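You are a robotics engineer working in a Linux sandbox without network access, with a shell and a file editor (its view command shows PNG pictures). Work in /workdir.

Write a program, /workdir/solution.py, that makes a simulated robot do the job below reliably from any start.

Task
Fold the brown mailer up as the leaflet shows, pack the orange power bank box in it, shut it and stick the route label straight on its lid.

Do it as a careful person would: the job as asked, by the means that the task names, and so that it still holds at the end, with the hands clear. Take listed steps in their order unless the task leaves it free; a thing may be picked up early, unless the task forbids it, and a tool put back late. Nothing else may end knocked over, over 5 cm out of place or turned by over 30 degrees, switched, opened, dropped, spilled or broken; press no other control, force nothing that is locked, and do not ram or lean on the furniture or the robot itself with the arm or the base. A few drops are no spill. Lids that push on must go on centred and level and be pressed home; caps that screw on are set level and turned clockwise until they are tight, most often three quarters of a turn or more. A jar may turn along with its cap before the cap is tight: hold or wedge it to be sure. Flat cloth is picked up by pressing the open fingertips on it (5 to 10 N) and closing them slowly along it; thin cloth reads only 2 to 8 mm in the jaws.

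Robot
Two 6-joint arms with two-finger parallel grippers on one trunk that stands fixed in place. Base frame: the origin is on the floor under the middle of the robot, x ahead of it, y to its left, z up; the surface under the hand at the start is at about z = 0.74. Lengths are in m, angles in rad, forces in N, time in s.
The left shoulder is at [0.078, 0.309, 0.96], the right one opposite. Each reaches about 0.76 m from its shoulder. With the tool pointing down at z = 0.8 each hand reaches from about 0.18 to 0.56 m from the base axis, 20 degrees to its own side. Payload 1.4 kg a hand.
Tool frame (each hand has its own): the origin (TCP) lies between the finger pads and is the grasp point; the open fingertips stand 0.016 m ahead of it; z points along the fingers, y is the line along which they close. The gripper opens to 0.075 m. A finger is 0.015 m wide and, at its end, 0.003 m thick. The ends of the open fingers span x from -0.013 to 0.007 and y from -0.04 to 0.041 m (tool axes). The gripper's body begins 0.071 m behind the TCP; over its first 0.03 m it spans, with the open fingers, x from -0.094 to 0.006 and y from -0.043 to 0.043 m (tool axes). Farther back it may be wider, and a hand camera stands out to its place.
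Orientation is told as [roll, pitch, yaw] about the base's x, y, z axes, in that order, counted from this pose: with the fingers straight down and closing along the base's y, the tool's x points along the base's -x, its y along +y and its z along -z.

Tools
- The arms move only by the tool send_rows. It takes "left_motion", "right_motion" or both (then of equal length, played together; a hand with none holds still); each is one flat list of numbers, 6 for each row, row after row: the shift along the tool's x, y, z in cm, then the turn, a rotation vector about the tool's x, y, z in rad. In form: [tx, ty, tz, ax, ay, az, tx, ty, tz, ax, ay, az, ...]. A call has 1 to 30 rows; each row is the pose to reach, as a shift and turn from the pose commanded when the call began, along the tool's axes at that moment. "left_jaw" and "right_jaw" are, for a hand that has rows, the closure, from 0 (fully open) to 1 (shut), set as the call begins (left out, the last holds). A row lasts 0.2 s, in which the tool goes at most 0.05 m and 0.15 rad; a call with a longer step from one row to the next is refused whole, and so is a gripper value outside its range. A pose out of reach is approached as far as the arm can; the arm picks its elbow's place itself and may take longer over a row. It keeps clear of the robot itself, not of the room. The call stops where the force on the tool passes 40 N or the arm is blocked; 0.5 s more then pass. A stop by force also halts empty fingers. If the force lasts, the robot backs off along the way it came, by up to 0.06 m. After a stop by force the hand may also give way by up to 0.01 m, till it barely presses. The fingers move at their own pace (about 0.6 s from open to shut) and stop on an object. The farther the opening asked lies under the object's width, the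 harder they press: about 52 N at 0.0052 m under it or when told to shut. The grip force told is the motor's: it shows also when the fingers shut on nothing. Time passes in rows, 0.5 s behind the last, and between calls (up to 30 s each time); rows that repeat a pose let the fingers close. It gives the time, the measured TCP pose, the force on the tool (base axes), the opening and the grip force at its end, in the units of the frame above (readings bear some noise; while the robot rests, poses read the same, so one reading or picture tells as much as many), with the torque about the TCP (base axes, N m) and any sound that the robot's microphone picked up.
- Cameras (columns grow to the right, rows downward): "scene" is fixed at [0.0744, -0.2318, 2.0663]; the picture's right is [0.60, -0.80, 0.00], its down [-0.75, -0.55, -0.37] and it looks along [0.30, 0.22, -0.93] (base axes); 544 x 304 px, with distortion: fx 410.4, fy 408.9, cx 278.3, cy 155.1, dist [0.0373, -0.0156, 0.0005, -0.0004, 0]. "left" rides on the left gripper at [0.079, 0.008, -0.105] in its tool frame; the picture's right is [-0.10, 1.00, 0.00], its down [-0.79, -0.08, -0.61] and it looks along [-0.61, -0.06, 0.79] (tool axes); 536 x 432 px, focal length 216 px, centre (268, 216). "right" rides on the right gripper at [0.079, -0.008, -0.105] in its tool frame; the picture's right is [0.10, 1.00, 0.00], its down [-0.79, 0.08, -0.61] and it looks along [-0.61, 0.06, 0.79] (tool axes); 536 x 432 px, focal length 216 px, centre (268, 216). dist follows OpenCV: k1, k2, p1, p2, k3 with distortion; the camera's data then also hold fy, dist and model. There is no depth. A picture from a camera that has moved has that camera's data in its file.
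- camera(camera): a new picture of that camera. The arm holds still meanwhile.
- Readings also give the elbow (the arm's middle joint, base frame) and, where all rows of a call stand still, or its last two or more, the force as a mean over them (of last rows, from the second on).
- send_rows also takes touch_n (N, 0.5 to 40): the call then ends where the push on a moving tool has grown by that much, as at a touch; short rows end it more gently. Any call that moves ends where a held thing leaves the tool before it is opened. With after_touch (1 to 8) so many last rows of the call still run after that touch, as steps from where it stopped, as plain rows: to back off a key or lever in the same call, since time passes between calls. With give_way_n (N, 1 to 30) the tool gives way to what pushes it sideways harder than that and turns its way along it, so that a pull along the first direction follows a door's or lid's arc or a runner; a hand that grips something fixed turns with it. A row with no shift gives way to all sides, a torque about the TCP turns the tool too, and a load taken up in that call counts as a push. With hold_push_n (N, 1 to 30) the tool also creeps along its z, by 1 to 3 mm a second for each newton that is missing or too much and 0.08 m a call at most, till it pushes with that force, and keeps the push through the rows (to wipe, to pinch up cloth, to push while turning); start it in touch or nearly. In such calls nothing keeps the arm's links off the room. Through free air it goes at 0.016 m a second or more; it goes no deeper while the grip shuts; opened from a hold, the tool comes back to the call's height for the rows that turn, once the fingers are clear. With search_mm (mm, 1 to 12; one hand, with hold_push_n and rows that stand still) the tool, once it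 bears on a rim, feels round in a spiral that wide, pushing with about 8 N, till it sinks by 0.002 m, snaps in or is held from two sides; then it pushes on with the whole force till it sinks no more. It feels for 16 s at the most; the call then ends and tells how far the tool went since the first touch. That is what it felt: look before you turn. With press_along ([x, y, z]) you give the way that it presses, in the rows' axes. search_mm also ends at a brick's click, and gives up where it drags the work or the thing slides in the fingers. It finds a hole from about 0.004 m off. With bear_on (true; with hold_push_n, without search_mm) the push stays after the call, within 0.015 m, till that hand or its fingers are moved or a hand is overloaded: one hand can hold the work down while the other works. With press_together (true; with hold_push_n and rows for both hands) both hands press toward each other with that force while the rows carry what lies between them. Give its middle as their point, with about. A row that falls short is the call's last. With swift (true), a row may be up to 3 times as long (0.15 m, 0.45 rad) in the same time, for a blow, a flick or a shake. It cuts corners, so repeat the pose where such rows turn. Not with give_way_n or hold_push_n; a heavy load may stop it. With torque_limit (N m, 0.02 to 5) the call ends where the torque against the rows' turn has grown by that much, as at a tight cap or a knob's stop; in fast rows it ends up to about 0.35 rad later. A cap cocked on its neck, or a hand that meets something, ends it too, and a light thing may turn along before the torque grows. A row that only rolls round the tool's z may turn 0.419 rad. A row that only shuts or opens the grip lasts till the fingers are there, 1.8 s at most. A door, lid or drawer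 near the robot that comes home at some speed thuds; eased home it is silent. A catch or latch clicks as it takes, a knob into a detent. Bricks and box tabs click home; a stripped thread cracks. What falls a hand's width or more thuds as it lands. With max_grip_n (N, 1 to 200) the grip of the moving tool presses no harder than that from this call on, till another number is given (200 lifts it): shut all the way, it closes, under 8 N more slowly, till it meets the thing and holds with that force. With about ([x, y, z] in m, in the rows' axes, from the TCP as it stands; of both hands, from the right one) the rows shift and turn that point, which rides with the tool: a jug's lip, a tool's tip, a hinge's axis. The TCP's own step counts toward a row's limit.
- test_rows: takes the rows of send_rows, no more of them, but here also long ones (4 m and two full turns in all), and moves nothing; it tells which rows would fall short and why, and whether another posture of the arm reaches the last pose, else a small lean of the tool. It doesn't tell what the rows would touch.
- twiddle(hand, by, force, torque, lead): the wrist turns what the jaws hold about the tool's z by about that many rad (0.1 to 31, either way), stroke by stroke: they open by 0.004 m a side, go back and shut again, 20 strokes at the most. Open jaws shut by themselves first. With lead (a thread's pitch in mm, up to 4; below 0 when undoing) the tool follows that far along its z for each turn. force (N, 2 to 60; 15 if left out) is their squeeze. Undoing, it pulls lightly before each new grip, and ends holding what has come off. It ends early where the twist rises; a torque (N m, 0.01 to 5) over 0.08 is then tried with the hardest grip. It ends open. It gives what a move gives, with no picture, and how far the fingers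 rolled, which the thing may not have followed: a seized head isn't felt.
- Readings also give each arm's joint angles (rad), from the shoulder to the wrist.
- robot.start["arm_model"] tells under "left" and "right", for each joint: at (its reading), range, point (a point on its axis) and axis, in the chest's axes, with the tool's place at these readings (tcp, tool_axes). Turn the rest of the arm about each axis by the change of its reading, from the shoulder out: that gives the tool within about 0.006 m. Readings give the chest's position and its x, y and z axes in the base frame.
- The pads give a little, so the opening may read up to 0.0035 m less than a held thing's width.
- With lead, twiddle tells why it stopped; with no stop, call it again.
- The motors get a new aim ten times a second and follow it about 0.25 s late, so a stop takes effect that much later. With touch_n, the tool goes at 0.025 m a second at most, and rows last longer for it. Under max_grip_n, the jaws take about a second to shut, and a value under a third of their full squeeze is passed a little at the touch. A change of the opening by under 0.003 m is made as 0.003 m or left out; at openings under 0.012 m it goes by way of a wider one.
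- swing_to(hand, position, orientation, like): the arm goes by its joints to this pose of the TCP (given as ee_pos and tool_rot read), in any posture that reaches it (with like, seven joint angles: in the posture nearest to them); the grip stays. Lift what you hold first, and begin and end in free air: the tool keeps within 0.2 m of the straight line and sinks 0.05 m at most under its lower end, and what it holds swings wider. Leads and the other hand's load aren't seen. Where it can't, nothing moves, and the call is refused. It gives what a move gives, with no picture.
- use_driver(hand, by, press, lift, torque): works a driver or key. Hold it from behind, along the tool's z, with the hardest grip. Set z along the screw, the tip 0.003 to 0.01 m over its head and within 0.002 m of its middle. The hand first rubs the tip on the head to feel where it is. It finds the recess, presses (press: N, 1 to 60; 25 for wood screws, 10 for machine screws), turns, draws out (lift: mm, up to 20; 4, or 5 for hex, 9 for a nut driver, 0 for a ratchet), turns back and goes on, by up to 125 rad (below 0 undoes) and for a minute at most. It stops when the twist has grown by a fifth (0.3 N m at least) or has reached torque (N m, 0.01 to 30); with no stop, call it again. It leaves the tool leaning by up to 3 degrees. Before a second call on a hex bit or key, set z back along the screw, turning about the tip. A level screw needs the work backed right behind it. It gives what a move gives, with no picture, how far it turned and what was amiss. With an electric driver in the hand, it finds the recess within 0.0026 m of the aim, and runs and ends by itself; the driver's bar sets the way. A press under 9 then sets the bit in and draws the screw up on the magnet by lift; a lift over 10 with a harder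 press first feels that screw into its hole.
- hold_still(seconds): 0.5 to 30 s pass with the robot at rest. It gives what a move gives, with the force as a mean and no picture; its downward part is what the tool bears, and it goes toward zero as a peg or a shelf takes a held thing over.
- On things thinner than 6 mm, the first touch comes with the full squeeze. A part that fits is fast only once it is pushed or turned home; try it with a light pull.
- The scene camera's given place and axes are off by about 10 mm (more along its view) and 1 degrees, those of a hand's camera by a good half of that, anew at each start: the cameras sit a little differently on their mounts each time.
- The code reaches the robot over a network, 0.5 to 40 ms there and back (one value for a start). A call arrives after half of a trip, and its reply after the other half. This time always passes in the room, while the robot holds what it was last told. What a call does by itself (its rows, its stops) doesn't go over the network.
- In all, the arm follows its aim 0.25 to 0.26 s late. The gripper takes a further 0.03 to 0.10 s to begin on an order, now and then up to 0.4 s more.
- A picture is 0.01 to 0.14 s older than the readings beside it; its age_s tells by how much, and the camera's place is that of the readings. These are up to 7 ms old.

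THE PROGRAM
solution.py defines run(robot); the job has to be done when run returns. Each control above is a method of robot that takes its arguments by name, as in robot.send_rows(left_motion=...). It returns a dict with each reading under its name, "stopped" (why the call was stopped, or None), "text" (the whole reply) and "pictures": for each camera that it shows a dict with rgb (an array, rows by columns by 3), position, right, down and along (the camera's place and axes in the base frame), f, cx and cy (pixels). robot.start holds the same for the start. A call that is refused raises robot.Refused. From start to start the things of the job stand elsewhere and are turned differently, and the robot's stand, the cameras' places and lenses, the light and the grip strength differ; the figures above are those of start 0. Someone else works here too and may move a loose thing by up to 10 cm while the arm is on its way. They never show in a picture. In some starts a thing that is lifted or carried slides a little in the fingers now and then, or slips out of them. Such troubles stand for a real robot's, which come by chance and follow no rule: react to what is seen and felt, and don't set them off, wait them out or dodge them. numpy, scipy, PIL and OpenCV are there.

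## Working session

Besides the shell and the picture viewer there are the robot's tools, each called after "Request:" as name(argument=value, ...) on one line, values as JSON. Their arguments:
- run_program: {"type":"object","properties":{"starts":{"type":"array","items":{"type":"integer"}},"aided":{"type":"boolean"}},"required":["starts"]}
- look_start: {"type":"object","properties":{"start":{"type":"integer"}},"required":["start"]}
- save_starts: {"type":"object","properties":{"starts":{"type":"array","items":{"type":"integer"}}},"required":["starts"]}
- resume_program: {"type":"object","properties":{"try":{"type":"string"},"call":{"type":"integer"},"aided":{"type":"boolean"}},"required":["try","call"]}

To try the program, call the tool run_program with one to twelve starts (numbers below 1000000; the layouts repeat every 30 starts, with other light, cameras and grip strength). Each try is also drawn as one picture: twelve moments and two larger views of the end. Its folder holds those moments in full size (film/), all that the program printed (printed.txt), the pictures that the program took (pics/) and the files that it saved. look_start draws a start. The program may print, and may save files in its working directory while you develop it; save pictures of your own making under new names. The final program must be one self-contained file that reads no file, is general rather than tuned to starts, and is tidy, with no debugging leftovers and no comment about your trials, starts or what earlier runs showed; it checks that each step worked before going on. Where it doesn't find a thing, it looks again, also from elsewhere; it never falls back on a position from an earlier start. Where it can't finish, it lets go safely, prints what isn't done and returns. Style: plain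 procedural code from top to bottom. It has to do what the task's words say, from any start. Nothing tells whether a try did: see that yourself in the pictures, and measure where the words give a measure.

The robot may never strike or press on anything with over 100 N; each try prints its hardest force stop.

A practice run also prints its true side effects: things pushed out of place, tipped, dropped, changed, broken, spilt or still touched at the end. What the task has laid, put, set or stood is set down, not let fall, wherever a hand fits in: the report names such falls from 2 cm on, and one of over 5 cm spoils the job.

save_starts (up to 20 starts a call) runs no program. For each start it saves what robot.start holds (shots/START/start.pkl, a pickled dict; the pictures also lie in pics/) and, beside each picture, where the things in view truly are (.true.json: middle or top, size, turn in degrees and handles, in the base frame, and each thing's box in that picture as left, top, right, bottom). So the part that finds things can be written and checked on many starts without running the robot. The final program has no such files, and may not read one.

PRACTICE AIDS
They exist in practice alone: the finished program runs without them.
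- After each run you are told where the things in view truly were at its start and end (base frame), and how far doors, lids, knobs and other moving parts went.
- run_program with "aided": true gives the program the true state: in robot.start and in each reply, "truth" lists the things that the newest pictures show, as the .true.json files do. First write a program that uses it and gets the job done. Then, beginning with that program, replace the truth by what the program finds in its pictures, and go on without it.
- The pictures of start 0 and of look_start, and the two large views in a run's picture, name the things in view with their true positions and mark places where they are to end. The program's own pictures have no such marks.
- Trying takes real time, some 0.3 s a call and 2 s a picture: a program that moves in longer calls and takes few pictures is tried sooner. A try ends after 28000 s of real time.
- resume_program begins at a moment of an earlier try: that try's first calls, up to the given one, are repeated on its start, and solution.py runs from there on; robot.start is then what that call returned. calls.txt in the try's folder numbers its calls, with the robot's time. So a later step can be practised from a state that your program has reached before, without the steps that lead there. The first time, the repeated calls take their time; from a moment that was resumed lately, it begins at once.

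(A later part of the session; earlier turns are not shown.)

```bash
cd /workdir; cat src/d_*.py src/e_*.py
```

```text
# ---------------------------------------------------------------- pictures

def lens_pose(picture):
    u, _, vt = np.linalg.svd(np.array([picture['right'], picture['down'], picture['along']]).T)
    return pose(np.array(picture['position']) * 1e3, u @ vt)


def view_of(picture, camera, T):
    return SimpleNamespace(camera=camera, T=T, guess=T, rgb=np.asarray(picture['rgb'], np.float32),
                           focal=np.array([picture['f'], picture.get('fy', picture['f'])]),
                           centre=np.array([picture['cx'], picture['cy']]) - 0.5,
                           dist=np.array(picture.get('dist', [0.0] * 5)))


def look(camera):
    """Take a picture; it comes with the best guess of where the camera was."""
    picture = S.robot.camera(camera=camera)['pictures'][camera]
    return view_of(picture, camera, S.scene if camera == 'scene' else tool_pose(camera) @ S.arm[camera].mount)


def project(view, points):
    """Pixels and depths of points."""
    local = (points - view.T[:3, 3]) @ view.T[:3, :3]
    depth = np.maximum(local[..., 2], np.maximum(np.abs(local[..., :2]).max(-1) / 3, 1e-3))
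    x, y = local[..., 0] / depth, local[..., 1] / depth
    if view.dist.any():
        k1, k2, p1, p2, k3 = view.dist
        r = np.minimum(x * x + y * y, 1)
        grow = 1 + r * (k1 + r * (k2 + r * k3))
        x, y = x * grow + 2 * p1 * x * y + p2 * (r + 2 * x * x), y * grow + p1 * (r + 2 * y * y) + 2 * p2 * x * y
    return np.stack([x, y], -1) * view.focal + view.centre, local[..., 2]


def pixel_size(view, frame):
    return np.linalg.norm(view.T[:3, 3] - frame[:3, 3]) / view.focal[0]


def sample(image, pixels):
    """Values at pixels, in between them too; 0 outside the picture."""
    where = [pixels[..., 1], pixels[..., 0]]
    if image.ndim == 2:
        return map_coordinates(image, where, order=1)
    return np.stack([map_coordinates(image[..., k], where, order=1) for k in range(image.shape[2])], -1)


def blurred(image, pixels):
    return cv2.GaussianBlur(image.astype(np.float32), (0, 0), pixels)


def is_card(rgb):
    r, g, b = np.moveaxis(rgb + 1, -1, 0)
    return (r > 1.08 * g) & (r < 1.68 * g) & (g > 1.33 * b) & (r > 40)


def is_table(rgb):
    r, g, b = np.moveaxis(rgb + 1, -1, 0)
    return (g > 1.35 * r) & (b > 1.2 * r) & (b < 1.45 * g) & (g > 22)


def orangeness(rgb):
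    return np.clip((rgb[..., 0] - 1.25 * rgb[..., 1] - 12) / 22, 0, 1)


def whiteness(rgb):
    return np.clip((rgb.min(-1) - 90) / 70, 0, 1)


def search_outline(view, frame, outline, inside, outside, stages):
    """Shift and turn a frame, level, till its outline best parts `inside` from `outside`; and how well, up to 1.

    outline(frame) gives points and their outward directions in the picture.
    Each stage is how far to shift and in what steps, then the same for the turn.
    """
    for reach, step, turns, turn_step in stages:
        blur = max(0.5, 0.4 * step / pixel_size(view, frame))
        within, without = blurred(inside, blur), blurred(outside, blur)
        shifts = np.arange(-reach, reach + step / 2, step)
        grid = np.stack(np.meshgrid(shifts, shifts, [0]), -1).reshape(-1, 1, 3)
        begin, best = frame, -1
        for yaw in np.arange(-turns, turns + turn_step / 2, turn_step):
            turned = nudged(begin, np.r_[0, 0, 0, Z * np.radians(yaw)])
            points, outward = outline(turned)
            pixels, margin = project(view, points + grid)[0], outward * (0.6 + 1.5 * blur)
            scores = (sample(within, pixels - margin) * sample(without, pixels + margin)).sum(1) / max(len(points), 1)
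            if scores.max() > best:
                best, frame = scores.max(), nudged(turned, np.r_[grid[scores.argmax(), 0], 0, 0, 0])
    return frame, best


def block_outline(view, T, half, count=60):
    corners = apply(T, np.array(list(itertools.product((-1, 1), repeat=3))) * half)
    ring = corners[cv2.convexHull(project(view, corners)[0].astype(np.float32), returnPoints=False).ravel()]
    sides = np.roll(ring, -1, 0) - ring
    ends = np.cumsum(np.linalg.norm(sides, axis=1))
    places = np.interp((np.arange(count) + 0.5) / count * ends[-1], np.r_[0, ends], np.arange(len(ring) + 1))
    side = places.astype(int)
    points = ring[side] + sides[side] * (places - side)[:, None]
    along = project(view, points + unit(sides[side]))[0] - project(view, points)[0]
    return points, unit(along + 1e-9)[:, ::-1] * [1, -1]


# ---------------------------------------------------------------- seeing the mailer

def list_edges():
    """Points along the panels' edges on the flat blank, their outward normals and their panels."""
    points, normals, owners = [], [], []
    for index, outline in enumerate(OUTLINE.values()):
        for a, b in zip(outline, np.roll(outline, -1, 0)):
            length = np.linalg.norm(b - a)
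            if length > 7.5:
                for t in np.linspace(3 / length, 1 - 3 / length, int(length / 4)):
                    points.append(a + (b - a) * t)
                    normals.append(np.cross(b - a, Z) / length)
                    owners.append(index)
    return np.array(points), np.array(normals), np.array(owners)


def draw_blank():
    """A map of the flat blank, a pixel a millimetre, that tells the panel at each place."""
    plan = np.full((560, 560), -1, np.int16)
    for index, outline in enumerate(OUTLINE.values()):
        cv2.fillPoly(plan, [np.round((outline[:, :2] + 279.5) * 16).astype(np.int32)], index, shift=4)
    return plan


def list_carriers():
    """carriers[i, j] tells whether the crease of panel j moves panel i."""
    carriers = np.eye(len(NAMES), dtype=bool)
    for i, name in enumerate(NAMES[1:], 1):
        carriers[i] |= carriers[NAMES.index(PANELS[name][0])]
    return carriers


EDGE_POINTS, EDGE_NORMALS, EDGE_OWNERS = list_edges()
PLAN = draw_blank()
CARRIERS = list_carriers()


def first_hits(poses, eye, points):
    """Along rays from the eye through points: the first panel met (or -1), and how far away it is."""
    rays = unit(points - eye)
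    local = inverse(poses)
    origins = local[:, :3, :3] @ eye + local[:, :3, 3]
    directions = rays @ np.swapaxes(local[:, :3, :3], 1, 2)
    reach = (CARD / 2 - origins[:, 2:]) / (directions[..., 2] + 1e-9)
    places = np.clip(origins[:, None, :2] + directions[..., :2] * reach[..., None] + 280, 0, 559).astype(int)
    reach[(PLAN[places[..., 1], places[..., 0]] != np.arange(len(poses))[:, None]) | (reach < 0)] = np.inf
    return np.where(np.isfinite(reach.min(0)), reach.argmin(0), -1), reach.min(0)


def visible_edges(view, m, chosen=slice(None)):
    """The edge points that a view shows: place, panel, pixel, outward direction, and if no panel is behind them."""
    poses, eye, owners = np.array(list(m.poses.values())), view.T[:3, 3], EDGE_OWNERS[chosen]
    R = poses[owners, :3, :3]
    points = np.einsum('nij,nj->ni', R, EDGE_POINTS[chosen]) + poses[owners, :3, 3]
    normals, faces = np.einsum('nij,nj->ni', R, EDGE_NORMALS[chosen]), R[:, :, 2]
    facing, tangents = ((eye - points) * faces).sum(1), np.cross(normals, faces)
    points = points - faces * (np.sign(facing * ((eye - points) * normals).sum(1)) * CARD / 2)[:, None]
    across = unit(np.cross(tangents, points - eye))
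    across *= np.sign((across * normals).sum(1))[:, None]
    pixels, depth = project(view, points)
    distance = np.linalg.norm(points - eye, axis=1)
    _, nearest = first_hits(poses, eye, points)
    behind, beyond = first_hits(poses, eye, points + across * np.maximum(4, 3 * depth / view.focal[0])[:, None])
    outward = unit(project(view, points + tangents)[0] - pixels + 1e-9)[:, ::-1] * [1, -1]
    outward *= np.sign((outward * (project(view, points + across)[0] - pixels)).sum(1))[:, None]
    size = np.array(view.rgb.shape[1::-1])
    keep = (depth > 30) & (nearest > distance - 8) & (pixels > 2).all(1) & (pixels < size - 3).all(1)
    keep &= (behind < 0) | (beyond > distance + 10)
    return SimpleNamespace(points=points[keep], owners=owners[keep], pixels=pixels[keep], outward=outward[keep],
                           clear=behind[keep] < 0)


def measure_edges(view, edges, reach):
    """How far outward of each edge point, in pixels, the card ends; and how much that can be trusted.

    An edge against the table counts fully. One against anything else counts a little, and only from close by.
    """
    offsets = np.arange(-reach - 3, reach + 3.01, 0.5)
    colours = sample(view.rgb, edges.pixels[:, None] + edges.outward[:, None] * offsets[:, None])
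    card, n = is_card(colours[:, :-12]), np.arange(len(colours))
    warmth, shade = colours[..., 0] - 0.8 * colours[..., 1], np.log(colours + 12)
    outer = (warmth[:, 4:-8] - warmth[:, 8:-4]) / 8
    inner = np.abs(shade[:, 4:-8] - shade[:, 8:-4]).mean(-1) / 0.1
    misses, trust = np.zeros(len(n)), np.zeros(len(n))
    for step, fitting, worth in ((inner, card & (reach < 5) & (view.camera != 'scene'), 0.1),
                                 (outer, card & is_table(colours[:, 12:]) & edges.clear[:, None], 1)):
        k = (step * fitting / (1 + (offsets[6:-6] / reach) ** 2))[:, 1:-1].argmax(1) + 1
        a, b, c = step[n, k - 1], step[n, k], step[n, k + 1]
        found = fitting[n, k] & (b > 1)
        misses[found] = (offsets[k + 6] + 0.25 * np.clip((a - c) / np.minimum(a - 2 * b + c, -1e-6), -2, 2))[found]
        trust[found] = worth
    return misses, trust


def edge_rates(view, edges, m):
    """How the edges move outward in the picture with the camera's twist, and with the mailer's twist and creases."""
    here = edges.points
    gradient = np.stack([((project(view, here + 0.1 * axis)[0] - edges.pixels) * edges.outward).sum(1) / 0.1
                         for axis in (X, Y, Z)], -1)
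    camera = -np.c_[gradient, np.cross(here - view.T[:3, 3], gradient)]
    whole = np.c_[gradient, np.cross(here - m.box[:3, 3], gradient)]
    creases = [np.cross(here - apply(T, CREASE[name]), gradient) @ T[:3, :3] @ np.cross(OUTWARD[name], Z)
               for name, T in m.poses.items()]
    return camera, np.c_[whole, (np.radians(creases).T * CARRIERS[edges.owners])[:, 1:]]


def spreads(mm, degrees):
    return np.maximum(np.r_[np.broadcast_to(mm, 3), np.radians(np.broadcast_to(degrees, 3))], 1e-5)


def varied(m, x):
    """The mailer with its pose and its creases changed by the numbers in x."""
    return mailer(nudged(m.box, x[:6]), {name: m.folds[name] + change for name, change in zip(NAMES[1:], x[6:])})


def fit_mailer(views, m, spread, camera_spreads, reaches, begin=0):
    """Fit the mailer's pose, its creases and the cameras' poses to the edges in some views.

    The spreads say how far each may be from what is given. The views' poses are changed in place.
    """
    shared, spread = len(spread), np.hstack([spread, *camera_spreads])
    x = np.hstack([np.zeros(shared) + begin] + [difference(view.T, view.guess) for view in views])
    for reach in reaches:
        now, rates, misses, trusts = varied(m, x), [], [], []
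        for i, view in enumerate(views):
            edges = visible_edges(view, now)
            miss, trust = measure_edges(view, edges, reach / 2 + 1 if view.camera == 'scene' else reach)
            rate = np.zeros((len(miss), len(x)))
            rate[:, shared + 6 * i:shared + 6 * i + 6], rate[:, :shared] = edge_rates(view, edges, now)
            rates.append(rate)
            misses.append(miss)
            trusts.append(trust)
        J, miss, trust, step = np.vstack(rates), np.concatenate(misses), np.concatenate(trusts), np.zeros(len(x))
        for scale in (reach / 2, reach / 3, reach / 5, reach / 6):
            weight = 0.5 * trust / (1 + ((miss - J @ step) / scale) ** 2) / max(1, reach / 4) ** 2
            information = (J.T * weight) @ J + np.diag(spread ** -2.0)
            step = np.linalg.solve(information, J.T @ (weight * miss) - x / spread ** 2)
        x += step
        for i, view in enumerate(views):
            view.T = nudged(view.guess, x[shared + 6 * i:shared + 6 * i + 6])
    good = np.abs(miss - J @ step)[trust == 1] < 0.8
    return SimpleNamespace(mailer=varied(m, x), changes=x[:shared], count=good.sum(), share=good.sum() / max(len(good), 1),
                           covariance=np.linalg.inv(information))


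def search_mailer(view, m, stages):
    """Where on the table a view shows the mailer, folded as it is given."""
    def outline(box):
        edges = visible_edges(view, moved(m, box), slice(None, None, 3))
        return edges.points[edges.clear], edges.outward[edges.clear]

    card = is_card(view.rgb)
    return search_outline(view, m.box, outline, card, is_table(view.rgb) + 0.3 * ~card, stages)


def silhouette(view, m, scale=1):
    """Where in a view, shrunk by a scale, the mailer would be."""
    pixels, depth = project(view, corners_of(m))
    pixels, first = np.round(((pixels + 0.5) / scale - 0.5) * 16).astype(np.int32), 0
    mask = np.zeros(np.array(view.rgb.shape[:2]) // scale, np.uint8)
    for outline in OUTLINE.values():
        own, first = slice(first, first + len(outline)), first + len(outline)
        if depth[own].min() > 5:
            cv2.fillPoly(mask, [pixels[own]], 1, shift=4)
    return mask


def shrunk(mask, pixels):
    return cv2.erode(mask.astype(np.uint8), np.ones((2 * pixels + 1,) * 2))


def cover(view, m):
    """How much more card than table, in square mm, a view shows where the mailer would be."""
    return cv2.sumElems(view.evidence * silhouette(view, m, 2))[0]


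def misfit(view, m):
    """The share of the mailer's place in a view that shows table."""
    inside = shrunk(silhouette(view, m), 1 + int(3 / pixel_size(view, m.box))) > 0
    table, card = is_table(view.rgb[inside]).sum(), is_card(view.rgb[inside]).sum()
    return table / (table + card + 100)


def edge_support(view, m, index):
    """The same for the edges that one crease moves, by how many of them the view shows."""
    edges = visible_edges(view, m, CARRIERS[EDGE_OWNERS, index])
    profile = sample(view.shade, edges.pixels[:, None] + edges.outward[:, None] * np.arange(-3, 4)[:, None])
    steps = np.abs(profile[:, 2:] - profile[:, :-2]).max(1)
    return 25 * ((np.minimum(steps / 0.2, 1) - 0.45) * is_card(sample(view.rgb, edges.pixels - 4 * edges.outward))).sum()


def mailer_spread(shift, turn_by, folds, slack=0.3):
    """How far the mailer, lying on the table, and its creases may be from what is expected."""
    return np.r_[spreads([shift, shift, 0.3], [0.2, 0.2, turn_by]), [folds.get(name, slack) for name in NAMES[1:]]]


def track_mailer(views, m, spread):
    """Find the mailer near where it is expected: first roughly, a number at a time, then by its edges."""
    for view in views:
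        evidence = shrunk(is_card(view.rgb), 1).astype(np.float32) - shrunk(is_table(view.rgb), 1)
        view.evidence = cv2.resize(evidence, np.array(evidence.shape[::-1]) // 2, interpolation=cv2.INTER_AREA)
        view.evidence *= (2 * min(pixel_size(view, m.box), 2.5)) ** 2
        view.shade = np.log(blurred(view.rgb[..., 0], 0.7) + 12)

    def scan(x, i, reach, count, close_views=()):
        def merit(x):
            now = varied(m, x)
            return (sum(cover(view, now) for view in views) - 60 * ((x / spread) ** 2).sum()
                    + sum(edge_support(view, now, i - 5) for view in close_views))
        return max((x + t * np.diag(spread)[i] for t in np.linspace(-reach, reach, count)), key=merit)

    x, loose = np.zeros(len(spread)), np.flatnonzero(spread > np.r_[spreads(2, 1), [4] * len(FLAT)])
    cameras = [spreads(1, 0.04) if view.camera == 'scene' else spreads(1.3, 0.3) for view in views]
    for reach, count in ((2.5, 11), (1.5, 9), (1, 9), (0.4, 5)):
        for i in loose:
            x = scan(x, i, reach, count)
    x = fit_mailer(views, m, spread, cameras, (12, 9, 6, 5), x).changes
    for i in loose[loose > 5]:
        x = scan(x, i, 3, 25, [view for view in views if view.camera != 'scene'])
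    return fit_mailer(views, m, spread, cameras, (4, 4, 3), x)


# ---------------------------------------------------------------- seeing the other things
# Label frame: origin in its middle, y from the end that stands out of the feeder to the other.
# Leaflet frame: origin in the middle of its foot, y toward its back.

BANK = np.array([55, 25, 15.0])
LABEL = np.array([30, 37, 0.0])
FEEDER = np.array([60, 59, 37.5])
FEEDER_AT = pose([0, 46, -37.5])
LEAFLET = np.array([210, 164, 8.0])
LEAFLET_AT = pose([0, 0, 0], turn(X, 56)) @ pose([0, 164, -8])
GRID = np.stack(np.meshgrid(np.arange(100, 1000, 4.0), np.arange(-700, 900, 4.0), [TABLE], indexing='ij'), -1)[:, :, 0]


def largest_part(mask):
    _, parts, stats, _ = cv2.connectedComponentsWithStats(mask.astype(np.uint8))
    return (parts == 1 + stats[1:, cv2.CC_STAT_AREA].argmax()) if len(stats) > 1 else mask


def find_table(view):
    """Where on the grid the table is."""
    bare = cv2.morphologyEx(is_table(sample(view.rgb, project(view, GRID)[0])).astype(np.uint8), cv2.MORPH_OPEN, np.ones((3, 3)))
    bare = largest_part(cv2.dilate(bare, np.ones((1, 61)))) & (bare > 0)
    if bare.sum() < 10000:
        return None
    low, high = np.percentile(GRID[bare], [0.3, 99.7], axis=0)
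    return ((GRID >= low) & (GRID <= high)).all(-1)


def within_table(points):
    """How far points lie inside the table's edges."""
    low, high = S.edges
    return np.minimum(points[..., :2] - low, high - points[..., :2]).min(-1)


def find_leaflet(view):
    def outline(frame):
        points, outward = block_outline(view, frame @ LEAFLET_AT @ pose(8 * Z), LEAFLET * [1, 1, 0], 100)
        low = points[:, 2] < TABLE + 90
        return points[low], outward[low]

    frame, score = search_outline(view, on_table(720, 80, -90), outline, whiteness(view.rgb) * ~is_card(view.rgb),
                                  is_table(view.rgb), [(300, 15, 24, 4), (16, 4, 4, 1)])
    return frame if score > 0.3 else None


def find_bank(view, near=None):
    """The pose of the power bank box where it lies flat: on the table, or about where it is expected.

    Under glare it is as pale as the card, so away from the mailer and the leaflet any warm colour counts.
    """
    taken = cv2.dilate(silhouette(view, S.mailer), np.ones((5, 5)))
    for T, half in [S.things[name] for name in ('leaflet', 'feeder') if name in S.things]:
        cv2.fillConvexPoly(taken, project(view, block_outline(view, T, half + 8)[0])[0].astype(np.int32), 1)
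    red, blue = view.rgb[..., 0], view.rgb[..., 2]
    warm = np.clip((red - 1.25 * blue - 20) / 25, 0, 1) * (taken == 0)
    orange = cv2.morphologyEx(np.maximum(orangeness(view.rgb), warm), cv2.MORPH_CLOSE, np.ones((3, 3)))
    if near is None:
        spot = cv2.boxFilter(sample(orange, project(view, GRID + 25 * Z)[0]) * shrunk(S.table, 5), -1, (21, 21))
        near, stages = pose(GRID.reshape(-1, 3)[spot.argmax()] + 15 * Z), [(42, 7, 90, 10)]
    else:
        stages = [(24, 4, 18, 6)]
    frame, score = search_outline(view, near, lambda T: block_outline(view, T, BANK), orange, 1 - orange,
                                  stages + [(6, 2, 8, 2), (2, 0.5, 2, 0.5)])
    return frame if score > 0.4 else None


def find_label(view, near, stages):
    """The label's pose, about where it is expected."""
    light = np.clip(view.rgb[..., 2] / max(np.percentile(sample(view.rgb[..., 2], project(
        view, apply(near, np.random.default_rng(0).uniform(-LABEL, LABEL, (200, 3))))[0]), 90), 120), 0, 1)
    white = np.clip((light - 0.5) / 0.35, 0, 1)
    frame, score = search_outline(view, near, lambda T: block_outline(view, T, LABEL), white, 1 - white, stages)
    return frame if score > 0.3 else None


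def find_feeder(view):
    """The pose of the label on its feeder."""
    white = whiteness(view.rgb) * ~is_card(view.rgb)
    dark = (view.rgb.max(-1) < 150) & ~is_table(view.rgb) & ~is_card(view.rgb)
    top = project(view, GRID + 75 * Z)[0]
    spot = np.minimum(cv2.boxFilter(sample(white, top), -1, (15, 15)), 1.5 * cv2.boxFilter(
        sample(dark.astype(np.float32), top), -1, (41, 41))) * cv2.erode(S.table.astype(np.uint8), np.ones((9, 9)))
    around = cv2.boxFilter(sample(is_table(view.rgb).astype(np.float32), top), -1, (71, 71))
    near = pose(GRID.reshape(-1, 3)[(spot * around ** 2).argmax()] + 75 * Z, turn(Z, -90))
    near, score = search_outline(view, near, lambda T: block_outline(view, T @ FEEDER_AT, FEEDER), dark,
                                 is_table(view.rgb), [(24, 6, 180, 6), (6, 2, 4, 2)])
    return find_label(view, near, [(21, 3, 9, 3), (3, 1, 3, 1)]) if score > 0.25 else None


def find_blank(view):
    box, score = search_mailer(view, mailer(on_table(420, 80, 0), FLAT), [(270, 15, 180, 6), (12, 4, 4, 1)])
    return box if score > 0.3 else None
```

```bash
cd /workdir; cat src/f_*.py src/g_*.py; cat harness.py
```

```text
# ---------------------------------------------------------------- calibrating the arms on the flat blank

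FINGERTIPS = np.array([[5.5, -39.4, 16], [5.5, 39.4, 16]])     # the corners that the hand's camera sees
ZERO_SPREAD = np.array([8, 12, 12, 60, 30, 50]) * 1e-3
RIGID = np.full(6 + len(FLAT), 1e-5)


def wake_up(robot):
    S.robot, S.arm, S.things, S.clicks, S.failures = robot, {}, {}, 0, 0
    S.scene = lens_pose(robot.start['pictures']['scene'])
    S.mailer = mailer(pose([0, 0, -1e4]), FLAT)
    for hand in HANDS:
        S.arm[hand] = SimpleNamespace(foot=FOOT[hand], zero=np.zeros(6), sag=SAG, friction=FRICTION, load=NO_LOAD,
                                      busy=False, lost=False)
    take_readings(robot.start)
    for hand in HANDS:
        arm, picture = S.arm[hand], robot.start['pictures'][hand]
        arm.mount = arm.given_mount = inverse(told_pose(hand, arm.read)) @ lens_pose(picture)
        arm.lens = view_of(picture, hand, arm.mount)
        restart_from_readings(hand)
        arm.lost = True


def view_from(hand, T):
    """The geometry of the view that a hand's camera has at a tool pose."""
    return SimpleNamespace(**{**vars(S.arm[hand].lens), 'T': T @ S.arm[hand].mount})


def viewing_postures(hand, count):
    """Postures, as unlike as may be, from which the hand's camera sees much of the blank."""
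    random = np.random.default_rng(1)
    n = 3000
    tilt, bearing, roll = 45 * np.sqrt(random.random(n)), random.uniform(0, 360, n), random.uniform(0, 360, n)
    R = turn(Z, bearing) @ turn(Y, tilt) @ turn(Z, roll) @ DOWN
    middle = apply(S.mailer.box, [0, 50, 0])
    T = pose(middle + random.uniform([-220, -250, 95], [120, 250, 190], (n, 3)), R)
    q = posture(hand, T)
    camera = T @ S.arm[hand].mount
    usable = joint_margin(q) > 0.15
    usable &= (unit(middle - camera[:, :3, 3]) * (camera[:, :3, :3] @ unit([0, -0.3, 1]))).sum(1) > cos(27)
    q = q[usable]
    q = q[clearance(hand, q, OPEN, obstacles()) > 35]
    if len(q) < count:
        raise Failed(f'the {hand} hand cannot look at the blank')
    scaled, chosen = q * [1.5, 0.7, 0.7, 1, 1.5, 1], [q[:, 5].argmin()]
    while len(chosen) < count:
        chosen.append(np.linalg.norm(scaled[:, None] - scaled[chosen], axis=2).min(1).argmax())
    return sorted(q[chosen], key=lambda p: p[5])


def find_fingertips(hand, views):
    """The pixels of the open fingertips: the ends of what never shows card in the hand's pictures."""
    warmth = np.max([blurred(view.rgb[..., 0] - view.rgb[..., 2], 0.7) for view in views], 0)
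    tips = []
    for guess in project(view_from(hand, np.eye(4)), FINGERTIPS)[0]:
        grid = guess + np.stack(np.meshgrid(np.arange(-40, 40, 0.25), np.arange(-35, 45, 0.25)), -1)
        patch = sample(warmth, grid)
        _, parts = cv2.connectedComponents((patch < 0.55 * np.percentile(patch, 70) + 5).astype(np.uint8))
        finger = parts == np.bincount(parts[-1], weights=parts[-1] > 0).argmax()
        rows, columns = np.nonzero(finger)
        end = rows < rows.min() + 8
        if rows.min() == 0 or not 8 < end.sum() / 4 < 80:
            return None
        tips.append([grid[0, 0, 0] + columns[end].mean() / 4, grid[rows.min(), 0, 1]])
    return np.array(tips)


def solve_calibration(sightings, tips, blank):
    """Find the arms' errors, the cameras' mounts and the blank's pose that explain all the sightings; give the misfit.

    With the tool down in front of its shoulder, an arm reads its position nearly right, whatever its errors.
    """
    trusted = {hand: pose(np.array([[300, 300, 800], [450, 300, 800], [350, 300, 950]]) * [1, -SIDE[hand], 1], DOWN)
               for hand in HANDS}

    def unpack(x):
        for hand, part in zip(HANDS, x[3:].reshape(2, -1)):
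            arm = S.arm[hand]
            arm.zero, arm.sag = part[:6] * ZERO_SPREAD, SAG * (1 + 0.2 * part[6:12])
            arm.mount = nudged(arm.given_mount, part[12:18] * spreads(7, 1))
            arm.foot = nudged(FOOT[hand], part[18:] * spreads([20, 10, 10], [0.2, 0.4, 0]) - [0, 0, 0, 0, 0.015, 0])
        return on_table(*(blank[:2, 3] + 25 * x[:2]), yaw_of(blank) + 1.5 * x[2])

    def misses(x):
        box, parts = unpack(x), [x]
        for hand in HANDS:
            q = motor_angles(hand, trusted[hand])
            parts.append((forward(hand, q + misreading(hand, q)) - trusted[hand])[:, :3, 3].ravel() / 3)
            own = [s for s in sightings if s.view.camera == hand]
            if own:
                read = np.array([s.read for s in own])
                tools = forward(hand, read + misreading(hand, read) - BACKLASH * np.array([s.heading for s in own]))
                cameras = blank @ inverse(box) @ tools @ S.arm[hand].mount
                parts += [s.whiten @ difference(camera, s.view.T) for s, camera in zip(own, cameras)]
            if tips.get(hand) is not None:
                parts.append((project(view_from(hand, np.eye(4)), FINGERTIPS)[0] - tips[hand]).ravel() * 1.5)
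        return np.concatenate(parts)

    result = least_squares(misses, np.zeros(51), loss='soft_l1', f_scale=2, max_nfev=20)
    S.mailer = mailer(unpack(result.x), FLAT)
    for hand in HANDS:
        S.arm[hand].q = S.arm[hand].aim + misreading(hand, S.arm[hand].aim)
    return np.sqrt(np.mean(result.fun ** 2))


def locate_camera(view, found, blank, spread, reaches):
    """Correct a view's pose so that the blank, which it shows at `found`, lies at `blank`."""
    view.T = view.guess = blank @ inverse(found) @ view.T
    return fit_mailer([view], mailer(blank, FLAT), RIGID, [spread], reaches)


def sight_blank(hand, blank):
    """Where the hand's camera is, told by the blank's outline; None if that is not plain to see."""
    arm, view = S.arm[hand], look(hand)
    found, _ = search_mailer(view, S.mailer, [(64, 8, 8, 4)])
    fit = locate_camera(view, found, blank, spreads(25, 7), (20, 14, 10, 6, 4, 3, 3))
    lag = arm.aim + arm.lead - arm.read
    if fit.count < 70 or fit.share < 0.85 or np.abs(lag).max() > 0.06:
        return None
    covariance = fit.covariance[-6:, -6:] + np.diag(spreads(0.7, 0.15) ** 2)
    return SimpleNamespace(view=view, read=arm.read, heading=np.sign(arm.lead), lag=lag,
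                           whiten=np.linalg.inv(np.linalg.cholesky(covariance)))


def calibrate():
    """Show the blank to each hand's camera from many sides, then place the scene camera by it too."""
    survey()
    blank, sightings, tips = S.mailer.box, [], {}
    for hand in HANDS:
        for q in viewing_postures(hand, 10):
            travel(hand, q, OPEN)
            sighting = sight_blank(hand, blank)
            if sighting:
                sightings.append(sighting)
                if len(sightings) % 3 == 1:
                    solve_calibration(sightings, tips, blank)
        own = [s for s in sightings if s.view.camera == hand]
        if len(own) < 5:
            raise Failed(f'the {hand} camera did not see the blank well')
        tips[hand] = find_fingertips(hand, [s.view for s in own])
        S.arm[hand].friction = np.median([FRICTION, FRICTION] + [np.abs(s.lag) for s in own], 0)
        park(hand)
    view = look('scene')
    found = find_blank(view)
    if found is None or np.abs(difference(found, blank) / spreads(7, 2)).max() > 1:
        raise Failed('the blank was moved')
    if solve_calibration(sightings, tips, blank) > 1.6:
        raise Failed('the sightings of the blank do not agree')
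    locate_camera(view, found, S.mailer.box, spreads(10, 1), (6, 4, 3, 3, 3))
    S.scene = view.T
    survey()


# ---------------------------------------------------------------- looking round

def looks_at(hand, target, near, far, lowest=15, highest=85):
    """Random postures, well clear of everything, in which the hand's camera looks at a point from between two distances."""
    random, n = np.random.default_rng(2), 2500
    bearing, rise = random.uniform(0, 360, (n, 1)), random.uniform(lowest, highest, (n, 1))
    out = cos(rise) * (cos(bearing) * X + sin(bearing) * Y) + sin(rise) * Z
    lens = pointing(random.normal(0, 0.1, (n, 3)) - out, X + 0.01 * Y, random.uniform(0, 360, (n, 1))) @ turn(X, -15)
    q = posture(hand, pose(target + out * random.uniform(near, far, (n, 1)), lens) @ inverse(S.arm[hand].mount))
    q = q[(joint_margin(q) > 0.1) & (q[:, 2] > 0.6)]
    return q[clearance(hand, q, OPEN, obstacles() + blocks_of(S.mailer)) > 32]


def find(finder, what):
    """Find a thing in the scene picture; failing that with the free hands parked, and then from their cameras."""
    free = [hand for hand in HANDS if not S.arm[hand].busy]
    for camera in ['scene', 'scene'] + 2 * free:
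        if camera != 'scene':
            postures = looks_at(camera, np.array([450, -180 * SIDE[camera], TABLE]), 380, 480, 55)
            travel(camera, postures[np.random.default_rng().integers(len(postures))])
        found = finder(look(camera))
        if found is not None:
            return found
        for hand in free:
            park(hand)
    raise Failed(f'{what} is not to be seen')


def survey():
    """Find everything on the table."""
    for hand in HANDS:
        park(hand, OPEN)
    S.table = find(find_table, 'the table')
    S.edges = GRID[S.table].min(0)[:2], GRID[S.table].max(0)[:2]
    S.things['leaflet'] = (find(find_leaflet, 'the leaflet') @ LEAFLET_AT, LEAFLET)
    S.things['feeder'] = (find(find_feeder, 'the label feeder') @ FEEDER_AT, FEEDER)
    S.mailer = mailer(find(find_blank, 'the mailer'), FLAT)
    S.things['bank'] = (find(find_bank, 'the power bank box'), BANK)


def hidden(eye, points, balls):
    rays = points - eye
    shares = np.clip((balls[0] - eye) @ rays.T / (rays ** 2).sum(1), 0, 1)
    return (np.linalg.norm(eye + shares[..., None] * rays - balls[0][:, None], axis=-1) < balls[1][:, None]).any(0)


def doubt_left(hand, q, m, spread):
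    """How unsure the mailer's pose and creases would still be after a picture from a posture."""
    view, own = view_from(hand, forward(hand, q)), arm_balls(hand, q, S.arm[hand].gap)
    eye, edges = view.T[:3, 3], visible_edges(view, m, slice(None, None, 2))
    seen = ~hidden(eye, edges.points, (own[0][:18], own[1][:18] + 3)) & ~hidden(eye, edges.points, balls_now(OTHER[hand]))
    rays = edges.points - eye
    behind = eye + rays * (TABLE - eye[2]) / np.minimum(rays[:, 2:], -1)
    backed = edges.clear & (within_table(behind) > 10) & (behind[:, 0] < S.things['leaflet'][0][0, 3] - 90)
    camera, rates = edge_rates(view, edges, m)
    J = np.c_[rates, camera]
    information = (J.T * seen * np.where(backed, 1, 0.04)) @ J + np.diag(np.r_[spread, spreads(1.3, 0.3)] ** -2.0)
    return np.sqrt(np.diag(np.linalg.inv(information)))[:len(spread)]


def take_best_view(hands, m, spread, names):
    """Bring one of some hands to where its camera tells most about some creases."""
    target = np.mean([(m.poses[name] @ MIDDLE[name])[:3, 3] for name in names], 0)
    wanted = [5 + NAMES.index(name) for name in names]

    def cost(choice):
        hand, q = choice
        return np.log(1 + doubt_left(hand, q, m, spread)[wanted] ** 2).mean() + 0.12 * np.linalg.norm(q - S.arm[hand].q)

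    choices = [(hand, q) for hand in hands for q in looks_at(hand, target, 170, 330)[:70 // len(hands)]]
    for hand, q in sorted(choices, key=cost)[:3]:
        try:
            return travel(hand, q)
        except Failed:
            continue


def shows_mailer(hand):
    view = view_from(hand, tool_pose(hand))
    return visible_edges(view, S.mailer, slice(None, None, 2)).clear.sum() > 25 and pixel_size(view, S.mailer.box) < 2


def observe(folds=None, shift=2.5, eyes=()):
    """Find the mailer anew. `folds` gives the expected angle and its doubt for creases that have changed.

    One of the hands in `eyes` first goes to where it sees those creases best.
    """
    folds = folds or {}
    m = S.mailer = folded(S.mailer, {name: angle for name, (angle, _) in folds.items()})
    doubts = {name: 3 for name in FLAT if abs(m.folds[name]) > 3} | {name: doubt for name, (_, doubt) in folds.items()}
    if eyes:
        take_best_view(eyes, m, mailer_spread(2.5, 1, doubts), [name for name in folds if doubts[name] > 4])
    for widen in (1, 2, 3):
        views = [look('scene')] + [look(hand) for hand in HANDS if shows_mailer(hand)]
        if widen > 1:
            m = moved(m, search_mailer(views[0], m, [(130, 10, 42, 6), (8, 2, 6, 2)])[0])
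        fit = track_mailer(views, m, mailer_spread(shift, shift / 2.5, {n: d * widen for n, d in doubts.items()}))
        if fit.count > 60 and max(misfit(view, fit.mailer) for view in views) < 0.03 * widen:
            S.mailer = moved(fit.mailer, on_table(*fit.mailer.box[:2, 3], yaw_of(fit.mailer.box)))
            return
        if widen > 1:
            for hand in HANDS:
                if not S.arm[hand].busy:
                    park(hand)
    raise Failed('the mailer does not look as expected')


def make_room(hand, ways):
    """Park the other hand, if it is free and in the way."""
    other = OTHER[hand]
    near = min(gap_to_balls(balls_at(hand, w, OPEN), balls_now(other)) for w in ways) < 40
    if near and not S.arm[other].busy:
        park(other)


def reach(hand, ways, gap):
    """Travel to the first of some waypoints."""
    make_room(hand, ways)
    travel(hand, posture(hand, pose_of(ways[0])), gap)
    return ways


def approach(hand, ways_for, gap):
    """Travel to the first of the waypoints that ways_for(mailer) gives, look again from there, and give them anew."""
    before = reach(hand, ways_for(S.mailer), gap)
    observe()
    ways = ways_for(S.mailer)
    if np.linalg.norm(ways[0].p - before[0].p) > 20:
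        raise Failed('the mailer was moved')
    return ways


def grasp(hand, force, least, most):
    """Shut the jaws, and check by their opening that they hold what they should."""
    set_jaws(hand, 0, force)
    wait(0.5)
    if not least < S.arm[hand].gap < most:
        raise Failed(f'the {hand} hand got no proper grip')
    S.arm[hand].busy = True


def let_go(hand, gap=30, back=50):
    set_jaws(hand, gap, 200)
    S.arm[hand].busy, S.arm[hand].load = False, NO_LOAD
    move({hand: [shifted(way_now(hand), back=back)]}, 80)


def back_off(hand):
    """Let go of whatever a hand holds, after setting the power bank box down, and draw the hand back."""
    arm = S.arm[hand]
    try:
        if len(arm.load) and 44 < arm.gap < 54:
            put_bank_back(hand)
        move({hand: [shifted(way_now(hand))]}, jaws={hand: min(OPEN, arm.gap + 20) * (arm.gap > 1)}, max_grip_n=200)
        if clearance(hand, arm.q, arm.gap, obstacles() + blocks_of(S.mailer)) < 25:
            move({hand: [shifted(way_now(hand), 12 * Z, 45)]}, 60)
    except Failed as reason:
        print('While backing off:', reason)
    arm.busy, arm.load = False, NO_LOAD


def attempt(step, *arguments):
    """Run one step; if it goes wrong, back off and see how things stand."""
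    S.last_step, S.failed_step = step, None
    try:
        step(*arguments)
    except Failed as reason:
        print(f'{step.__name__} went wrong: {reason}')
        S.failed_step, S.failures = step, S.failures + 1
        for hand in HANDS:
            back_off(hand)
        take_stock()


def take_stock():
    if 'bank' not in S.things and not S.packed:
        S.things['bank'] = (find(find_bank, 'the power bank box'), BANK)
    try:
        observe({name: (S.mailer.folds[name], 20) for name in S.creases}, 10, HANDS if S.creases else ())
    except Failed as reason:
        print(reason)


"""dev only: logs against the truth, snapshots for resume"""
import pickle,glob,copy,sys,time,os,traceback,io
import core
from core import *
np.set_printoptions(precision=0,suppress=True,linewidth=200)
TN={'front':'front wall','back':'back wall','lid':'lid','tuck':'tuck flap'}
for m,s in (('+','right '),('-','left ')):
    for a,b in (('front ear','front ear'),('back ear','back ear'),('outer','outer wall'),('top','wall top'),('inner','inner wall'),('wing','lid wing')): TN[a+m]=s+b
def short(k): return (''.join(w[0] for w in k.split()) if ' ' in k else k[:2])+(k[-1] if k[-1] in '+-' else '')
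def true_mailer(T):
    t=T['brown mailer']; return mailer(on_table(*np.array(t['centre'][:2])*1e3,t['yaw']),{k:T.get('brown mailer '+TN[k],{}).get('now',0.) for k in NAMES[1:]})
def I(a): return '('+','.join('%.0f'%v for v in np.ravel(a))+')'
D=SimpleNamespace(n=0,t=0,truth={},fresh=set(),pics=[],snaps={},last={},box=None,obs=[],moves=[],dry=False,stop=None)
def log(*a):
    with open('log.txt','a') as f: print(*a,file=f)
def where():
    fr=[f for f in traceback.extract_stack() if f.filename.endswith('core.py')]
    fr=[f for f in fr if f.name not in ('run','do_job','until','attempt','<lambda>') and not f.name.startswith('work_on')]
    return '>'.join(f'{f.name}:{f.lineno}' for f in fr[:1])+''.join('>'+f.name for f in fr[1:] if f.name!='send')
def changes():
    if 'brown mailer' not in D.truth: return ''
    m=true_mailer(D.truth); out=[f'{short(k)}={v:.0f}' for k,v in m.folds.items() if abs(v-D.last.get(k,0))>1.5 and not D.last.update({k:v})]
    if D.box is None: D.box=m.box
    d=inverse(D.box)@m.box
    if np.abs(d[:2,3]).max()>2 or abs(yaw_of(d))>1.5: out.append('box'+I([*d[:2,3],yaw_of(d)])); D.box=m.box
    t=D.truth['brown mailer']
    if t['tilt']>1: out.append('tilt%d'%t['tilt'])
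    for k,name in (('orange power bank box','bank'),('route label','label')):
        if k in D.truth:
            t=D.truth[k]; v=np.r_[np.array(t['centre'])*1e3,t['yaw'],t['tilt']]
            if np.abs(v-D.last.get(k,0)).max()>2.5: out.append(name+I(v)); D.last[k]=v
    return ' '.join(out)
class Spy:
    def __init__(s,rb): s.rb=rb; s.start=rb.start; s.Refused=rb.Refused; s.take(rb.start)
    def take(s,r):
        if r.get('truth'): D.fresh={t['name'] for t in r['truth']}
        for t in r.get('truth',[]): D.truth[t['name']]=t
        D.t=r.get('t',D.t)
    def __getattr__(s,name):
        def f(**k):
            r=getattr(s.rb,name)(**k); D.n+=name!='test_rows'; s.take(r); notes=[l[:120] for l in r.get('text','').split('\n') if re.search('heard|out of reach|stopped',l)]
            hs=[h for h in HANDS if h+'_motion' in k]; tips=[]
            for h in hs:
                arm=S.arm[h]; keep=arm.read; arm.read=np.array(r[h+'_joint angles'])[JOINTS]
                if 'brown mailer' in D.truth: tips.append(h[0]+I(apply(inverse(true_mailer(D.truth).box)@tool_pose(h),TIP))+'e'+I(apply(tool_pose(h),TIP)-apply(forward(h,arm.q),TIP))+'g%.0f/%.0f'%(r[h+'_finger_gap']*1e3,r[h+'_finger_force']))
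                D.moves.append(dict(n=D.n,hand=h,aim=arm.aim.copy(),lead=np.copy(arm.lead),read=arm.read,push=arm.push,where=where(),rows=len(k[h+'_motion'])//6,stop=r['stopped'])); L=np.abs(arm.aim+arm.lead-arm.read)
                if L.max()>.1 and tips: tips[-1]+=' L%d:%.0f'%(L.argmax(),L.max()*100)
                arm.read=keep
            c=changes()
            if name!='camera' or c: log(' ',D.n,where(),*tips,c,*notes)
            if name=='camera':
                c=k['camera']; p=dict(r['pictures'][c]); p['rgb']=cv2.imencode('.png',np.asarray(p['rgb']))[1]
                D.pics.append(dict(n=D.n,camera=c,picture=p,T=S.scene if c=='scene' else tool_pose(c)@S.arm[c].mount,truth=copy.deepcopy(D.truth),fresh=set(D.fresh),where=where()))
            return r
        return f
def state():
    d={k:v for k,v in vars(S).items() if k not in ('robot','last_step','failed_step')}; d['arm']={h:SimpleNamespace(**{k:v for k,v in vars(a).items() if k!='lens'}) for h,a in S.arm.items()}
    return copy.deepcopy(d)
def snap(): D.snaps[D.n]=dict(S=state(),truth=copy.deepcopy(D.truth),t=D.t)
def save(): pickle.dump(D.snaps,open('snaps.pkl','wb')); pickle.dump(D.moves,open('moves.pkl','wb')); pickle.dump(dict(pics=D.pics,obs=D.obs),open('pics.pkl','wb'))
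def wrap_fn(name,make): setattr(core,name,make(getattr(core,name)))
def errors():
    if 'brown mailer' not in D.truth: return ''
    t=true_mailer(D.truth); d=inverse(t.box)@S.mailer.box
    return 'err'+I([*d[:2,3],yaw_of(d)])+' '+' '.join(f"{short(k)}{v:.0f}/{S.mailer.folds[k]:.0f}"+('' if 'brown mailer '+TN[k] in D.fresh else '?') for k,v in t.folds.items() if abs(v-S.mailer.folds[k])>3.5 or k=='front' and v<30)
class Stop(Exception): pass
def _attempt(f):
    def g(step,*a):
        if D.stop and D.stop(step.__name__,a): raise Stop()
        snap(); log('==',D.n,step.__name__,*[I([*x[:2,3],yaw_of(x)]) if np.ndim(x) else x for x in a],'at',I([*S.mailer.box[:2,3],yaw_of(S.mailer.box)]),'t=%.0f cpu=%.0f'%(D.t,time.process_time())); f(step,*a)
    return g
def _observe(f):
    def g(*a,**k):
        n=D.n
        try: f(*a,**k)
        finally: log('  obs',D.n,''.join(p['camera'][0] for p in D.pics if p['n']>n),errors())
    return g
def _track(f):
    def g(views,m,spread):
        r=f(views,m,spread); D.obs.append(dict(n=D.n,count=len(views),box=m.box,folds=m.folds,spread=spread,fit=(r.mailer.box,r.mailer.folds)))
        mf=[misfit(v,r.mailer) for v in views]
        if max(mf)>.02 or r.count<80: log('    fit',r.count,np.round(mf,3).tolist())
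        return r
    return g
def _agreed(f):
    def g(p):
        os_=p.options if isinstance(p.options,tuple) else [p.options]
        log('    plan %.0f'%p.room,*[f'{k}={v:.0f}' for o in os_ for k,v in (o if isinstance(o,dict) else {'_':o}).items()]); return f(p)
    return g
def _solve(f):
    def g(s,t,b):
        r=f(s,t,b)
        if len(t)==2 and r>1.1: pickle.dump((s,t,b,S.arm),open('badcal.pkl','wb'))
        if len(t)==2: log('    calibration',len(s),[v is not None for v in t.values()],'misfit %.2f'%r,errors())
        return r
    return g
def _print(*a): print(D.n,*a); log('!!',D.n,*a)
def install():
    for n,w in (('attempt',_attempt),('observe',_observe),('track_mailer',_track),('agreed',_agreed),('solve_calibration',_solve)): wrap_fn(n,w)
    core.print=_print
def main(robot,res=None,stop=None,job=None):
    install(); D.stop=stop; spy=Spy(robot)
    try:
        if not res: core.run(spy)
        else:
            d=pickle.load(open(glob.glob(f'/workdir/runs/{res[0]}*/snaps.pkl')[0],'rb'))[res[1]]; D.n=res[1]; now=dict(D.truth); D.truth={**d['truth'],**now}
            st=pickle.load(open('/workdir/shots/%d/start.pkl'%(int(glob.glob(f'/workdir/runs/{res[0]}*')[0].split('start')[1])%30),'rb'))
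            vars(S).update(d['S']); S.robot=spy; S.last_step=S.failed_step=None
            for h in HANDS: S.arm[h].lens=view_of(st['pictures'][h],h,S.arm[h].mount)
            old={h:S.arm[h].read for h in HANDS}; take_readings(robot.start); log('resumed: joints differ %.0f'%(max(np.abs(old[h]-S.arm[h].read).max() for h in HANDS)*1e3),errors())
            try: (job or core.do_job)(); print('Done.')
            except Failed as e: _print('Not done:',e)
    except Stop: snap(); log('== stop',D.n,'t=%.0f cpu=%.0f'%(D.t,time.process_time()))
    finally:
        save(); log('end',D.n,'t=%.0f cpu=%.0f'%(D.t,time.process_time()))
        os.system('cp /workdir/core.py .')
```

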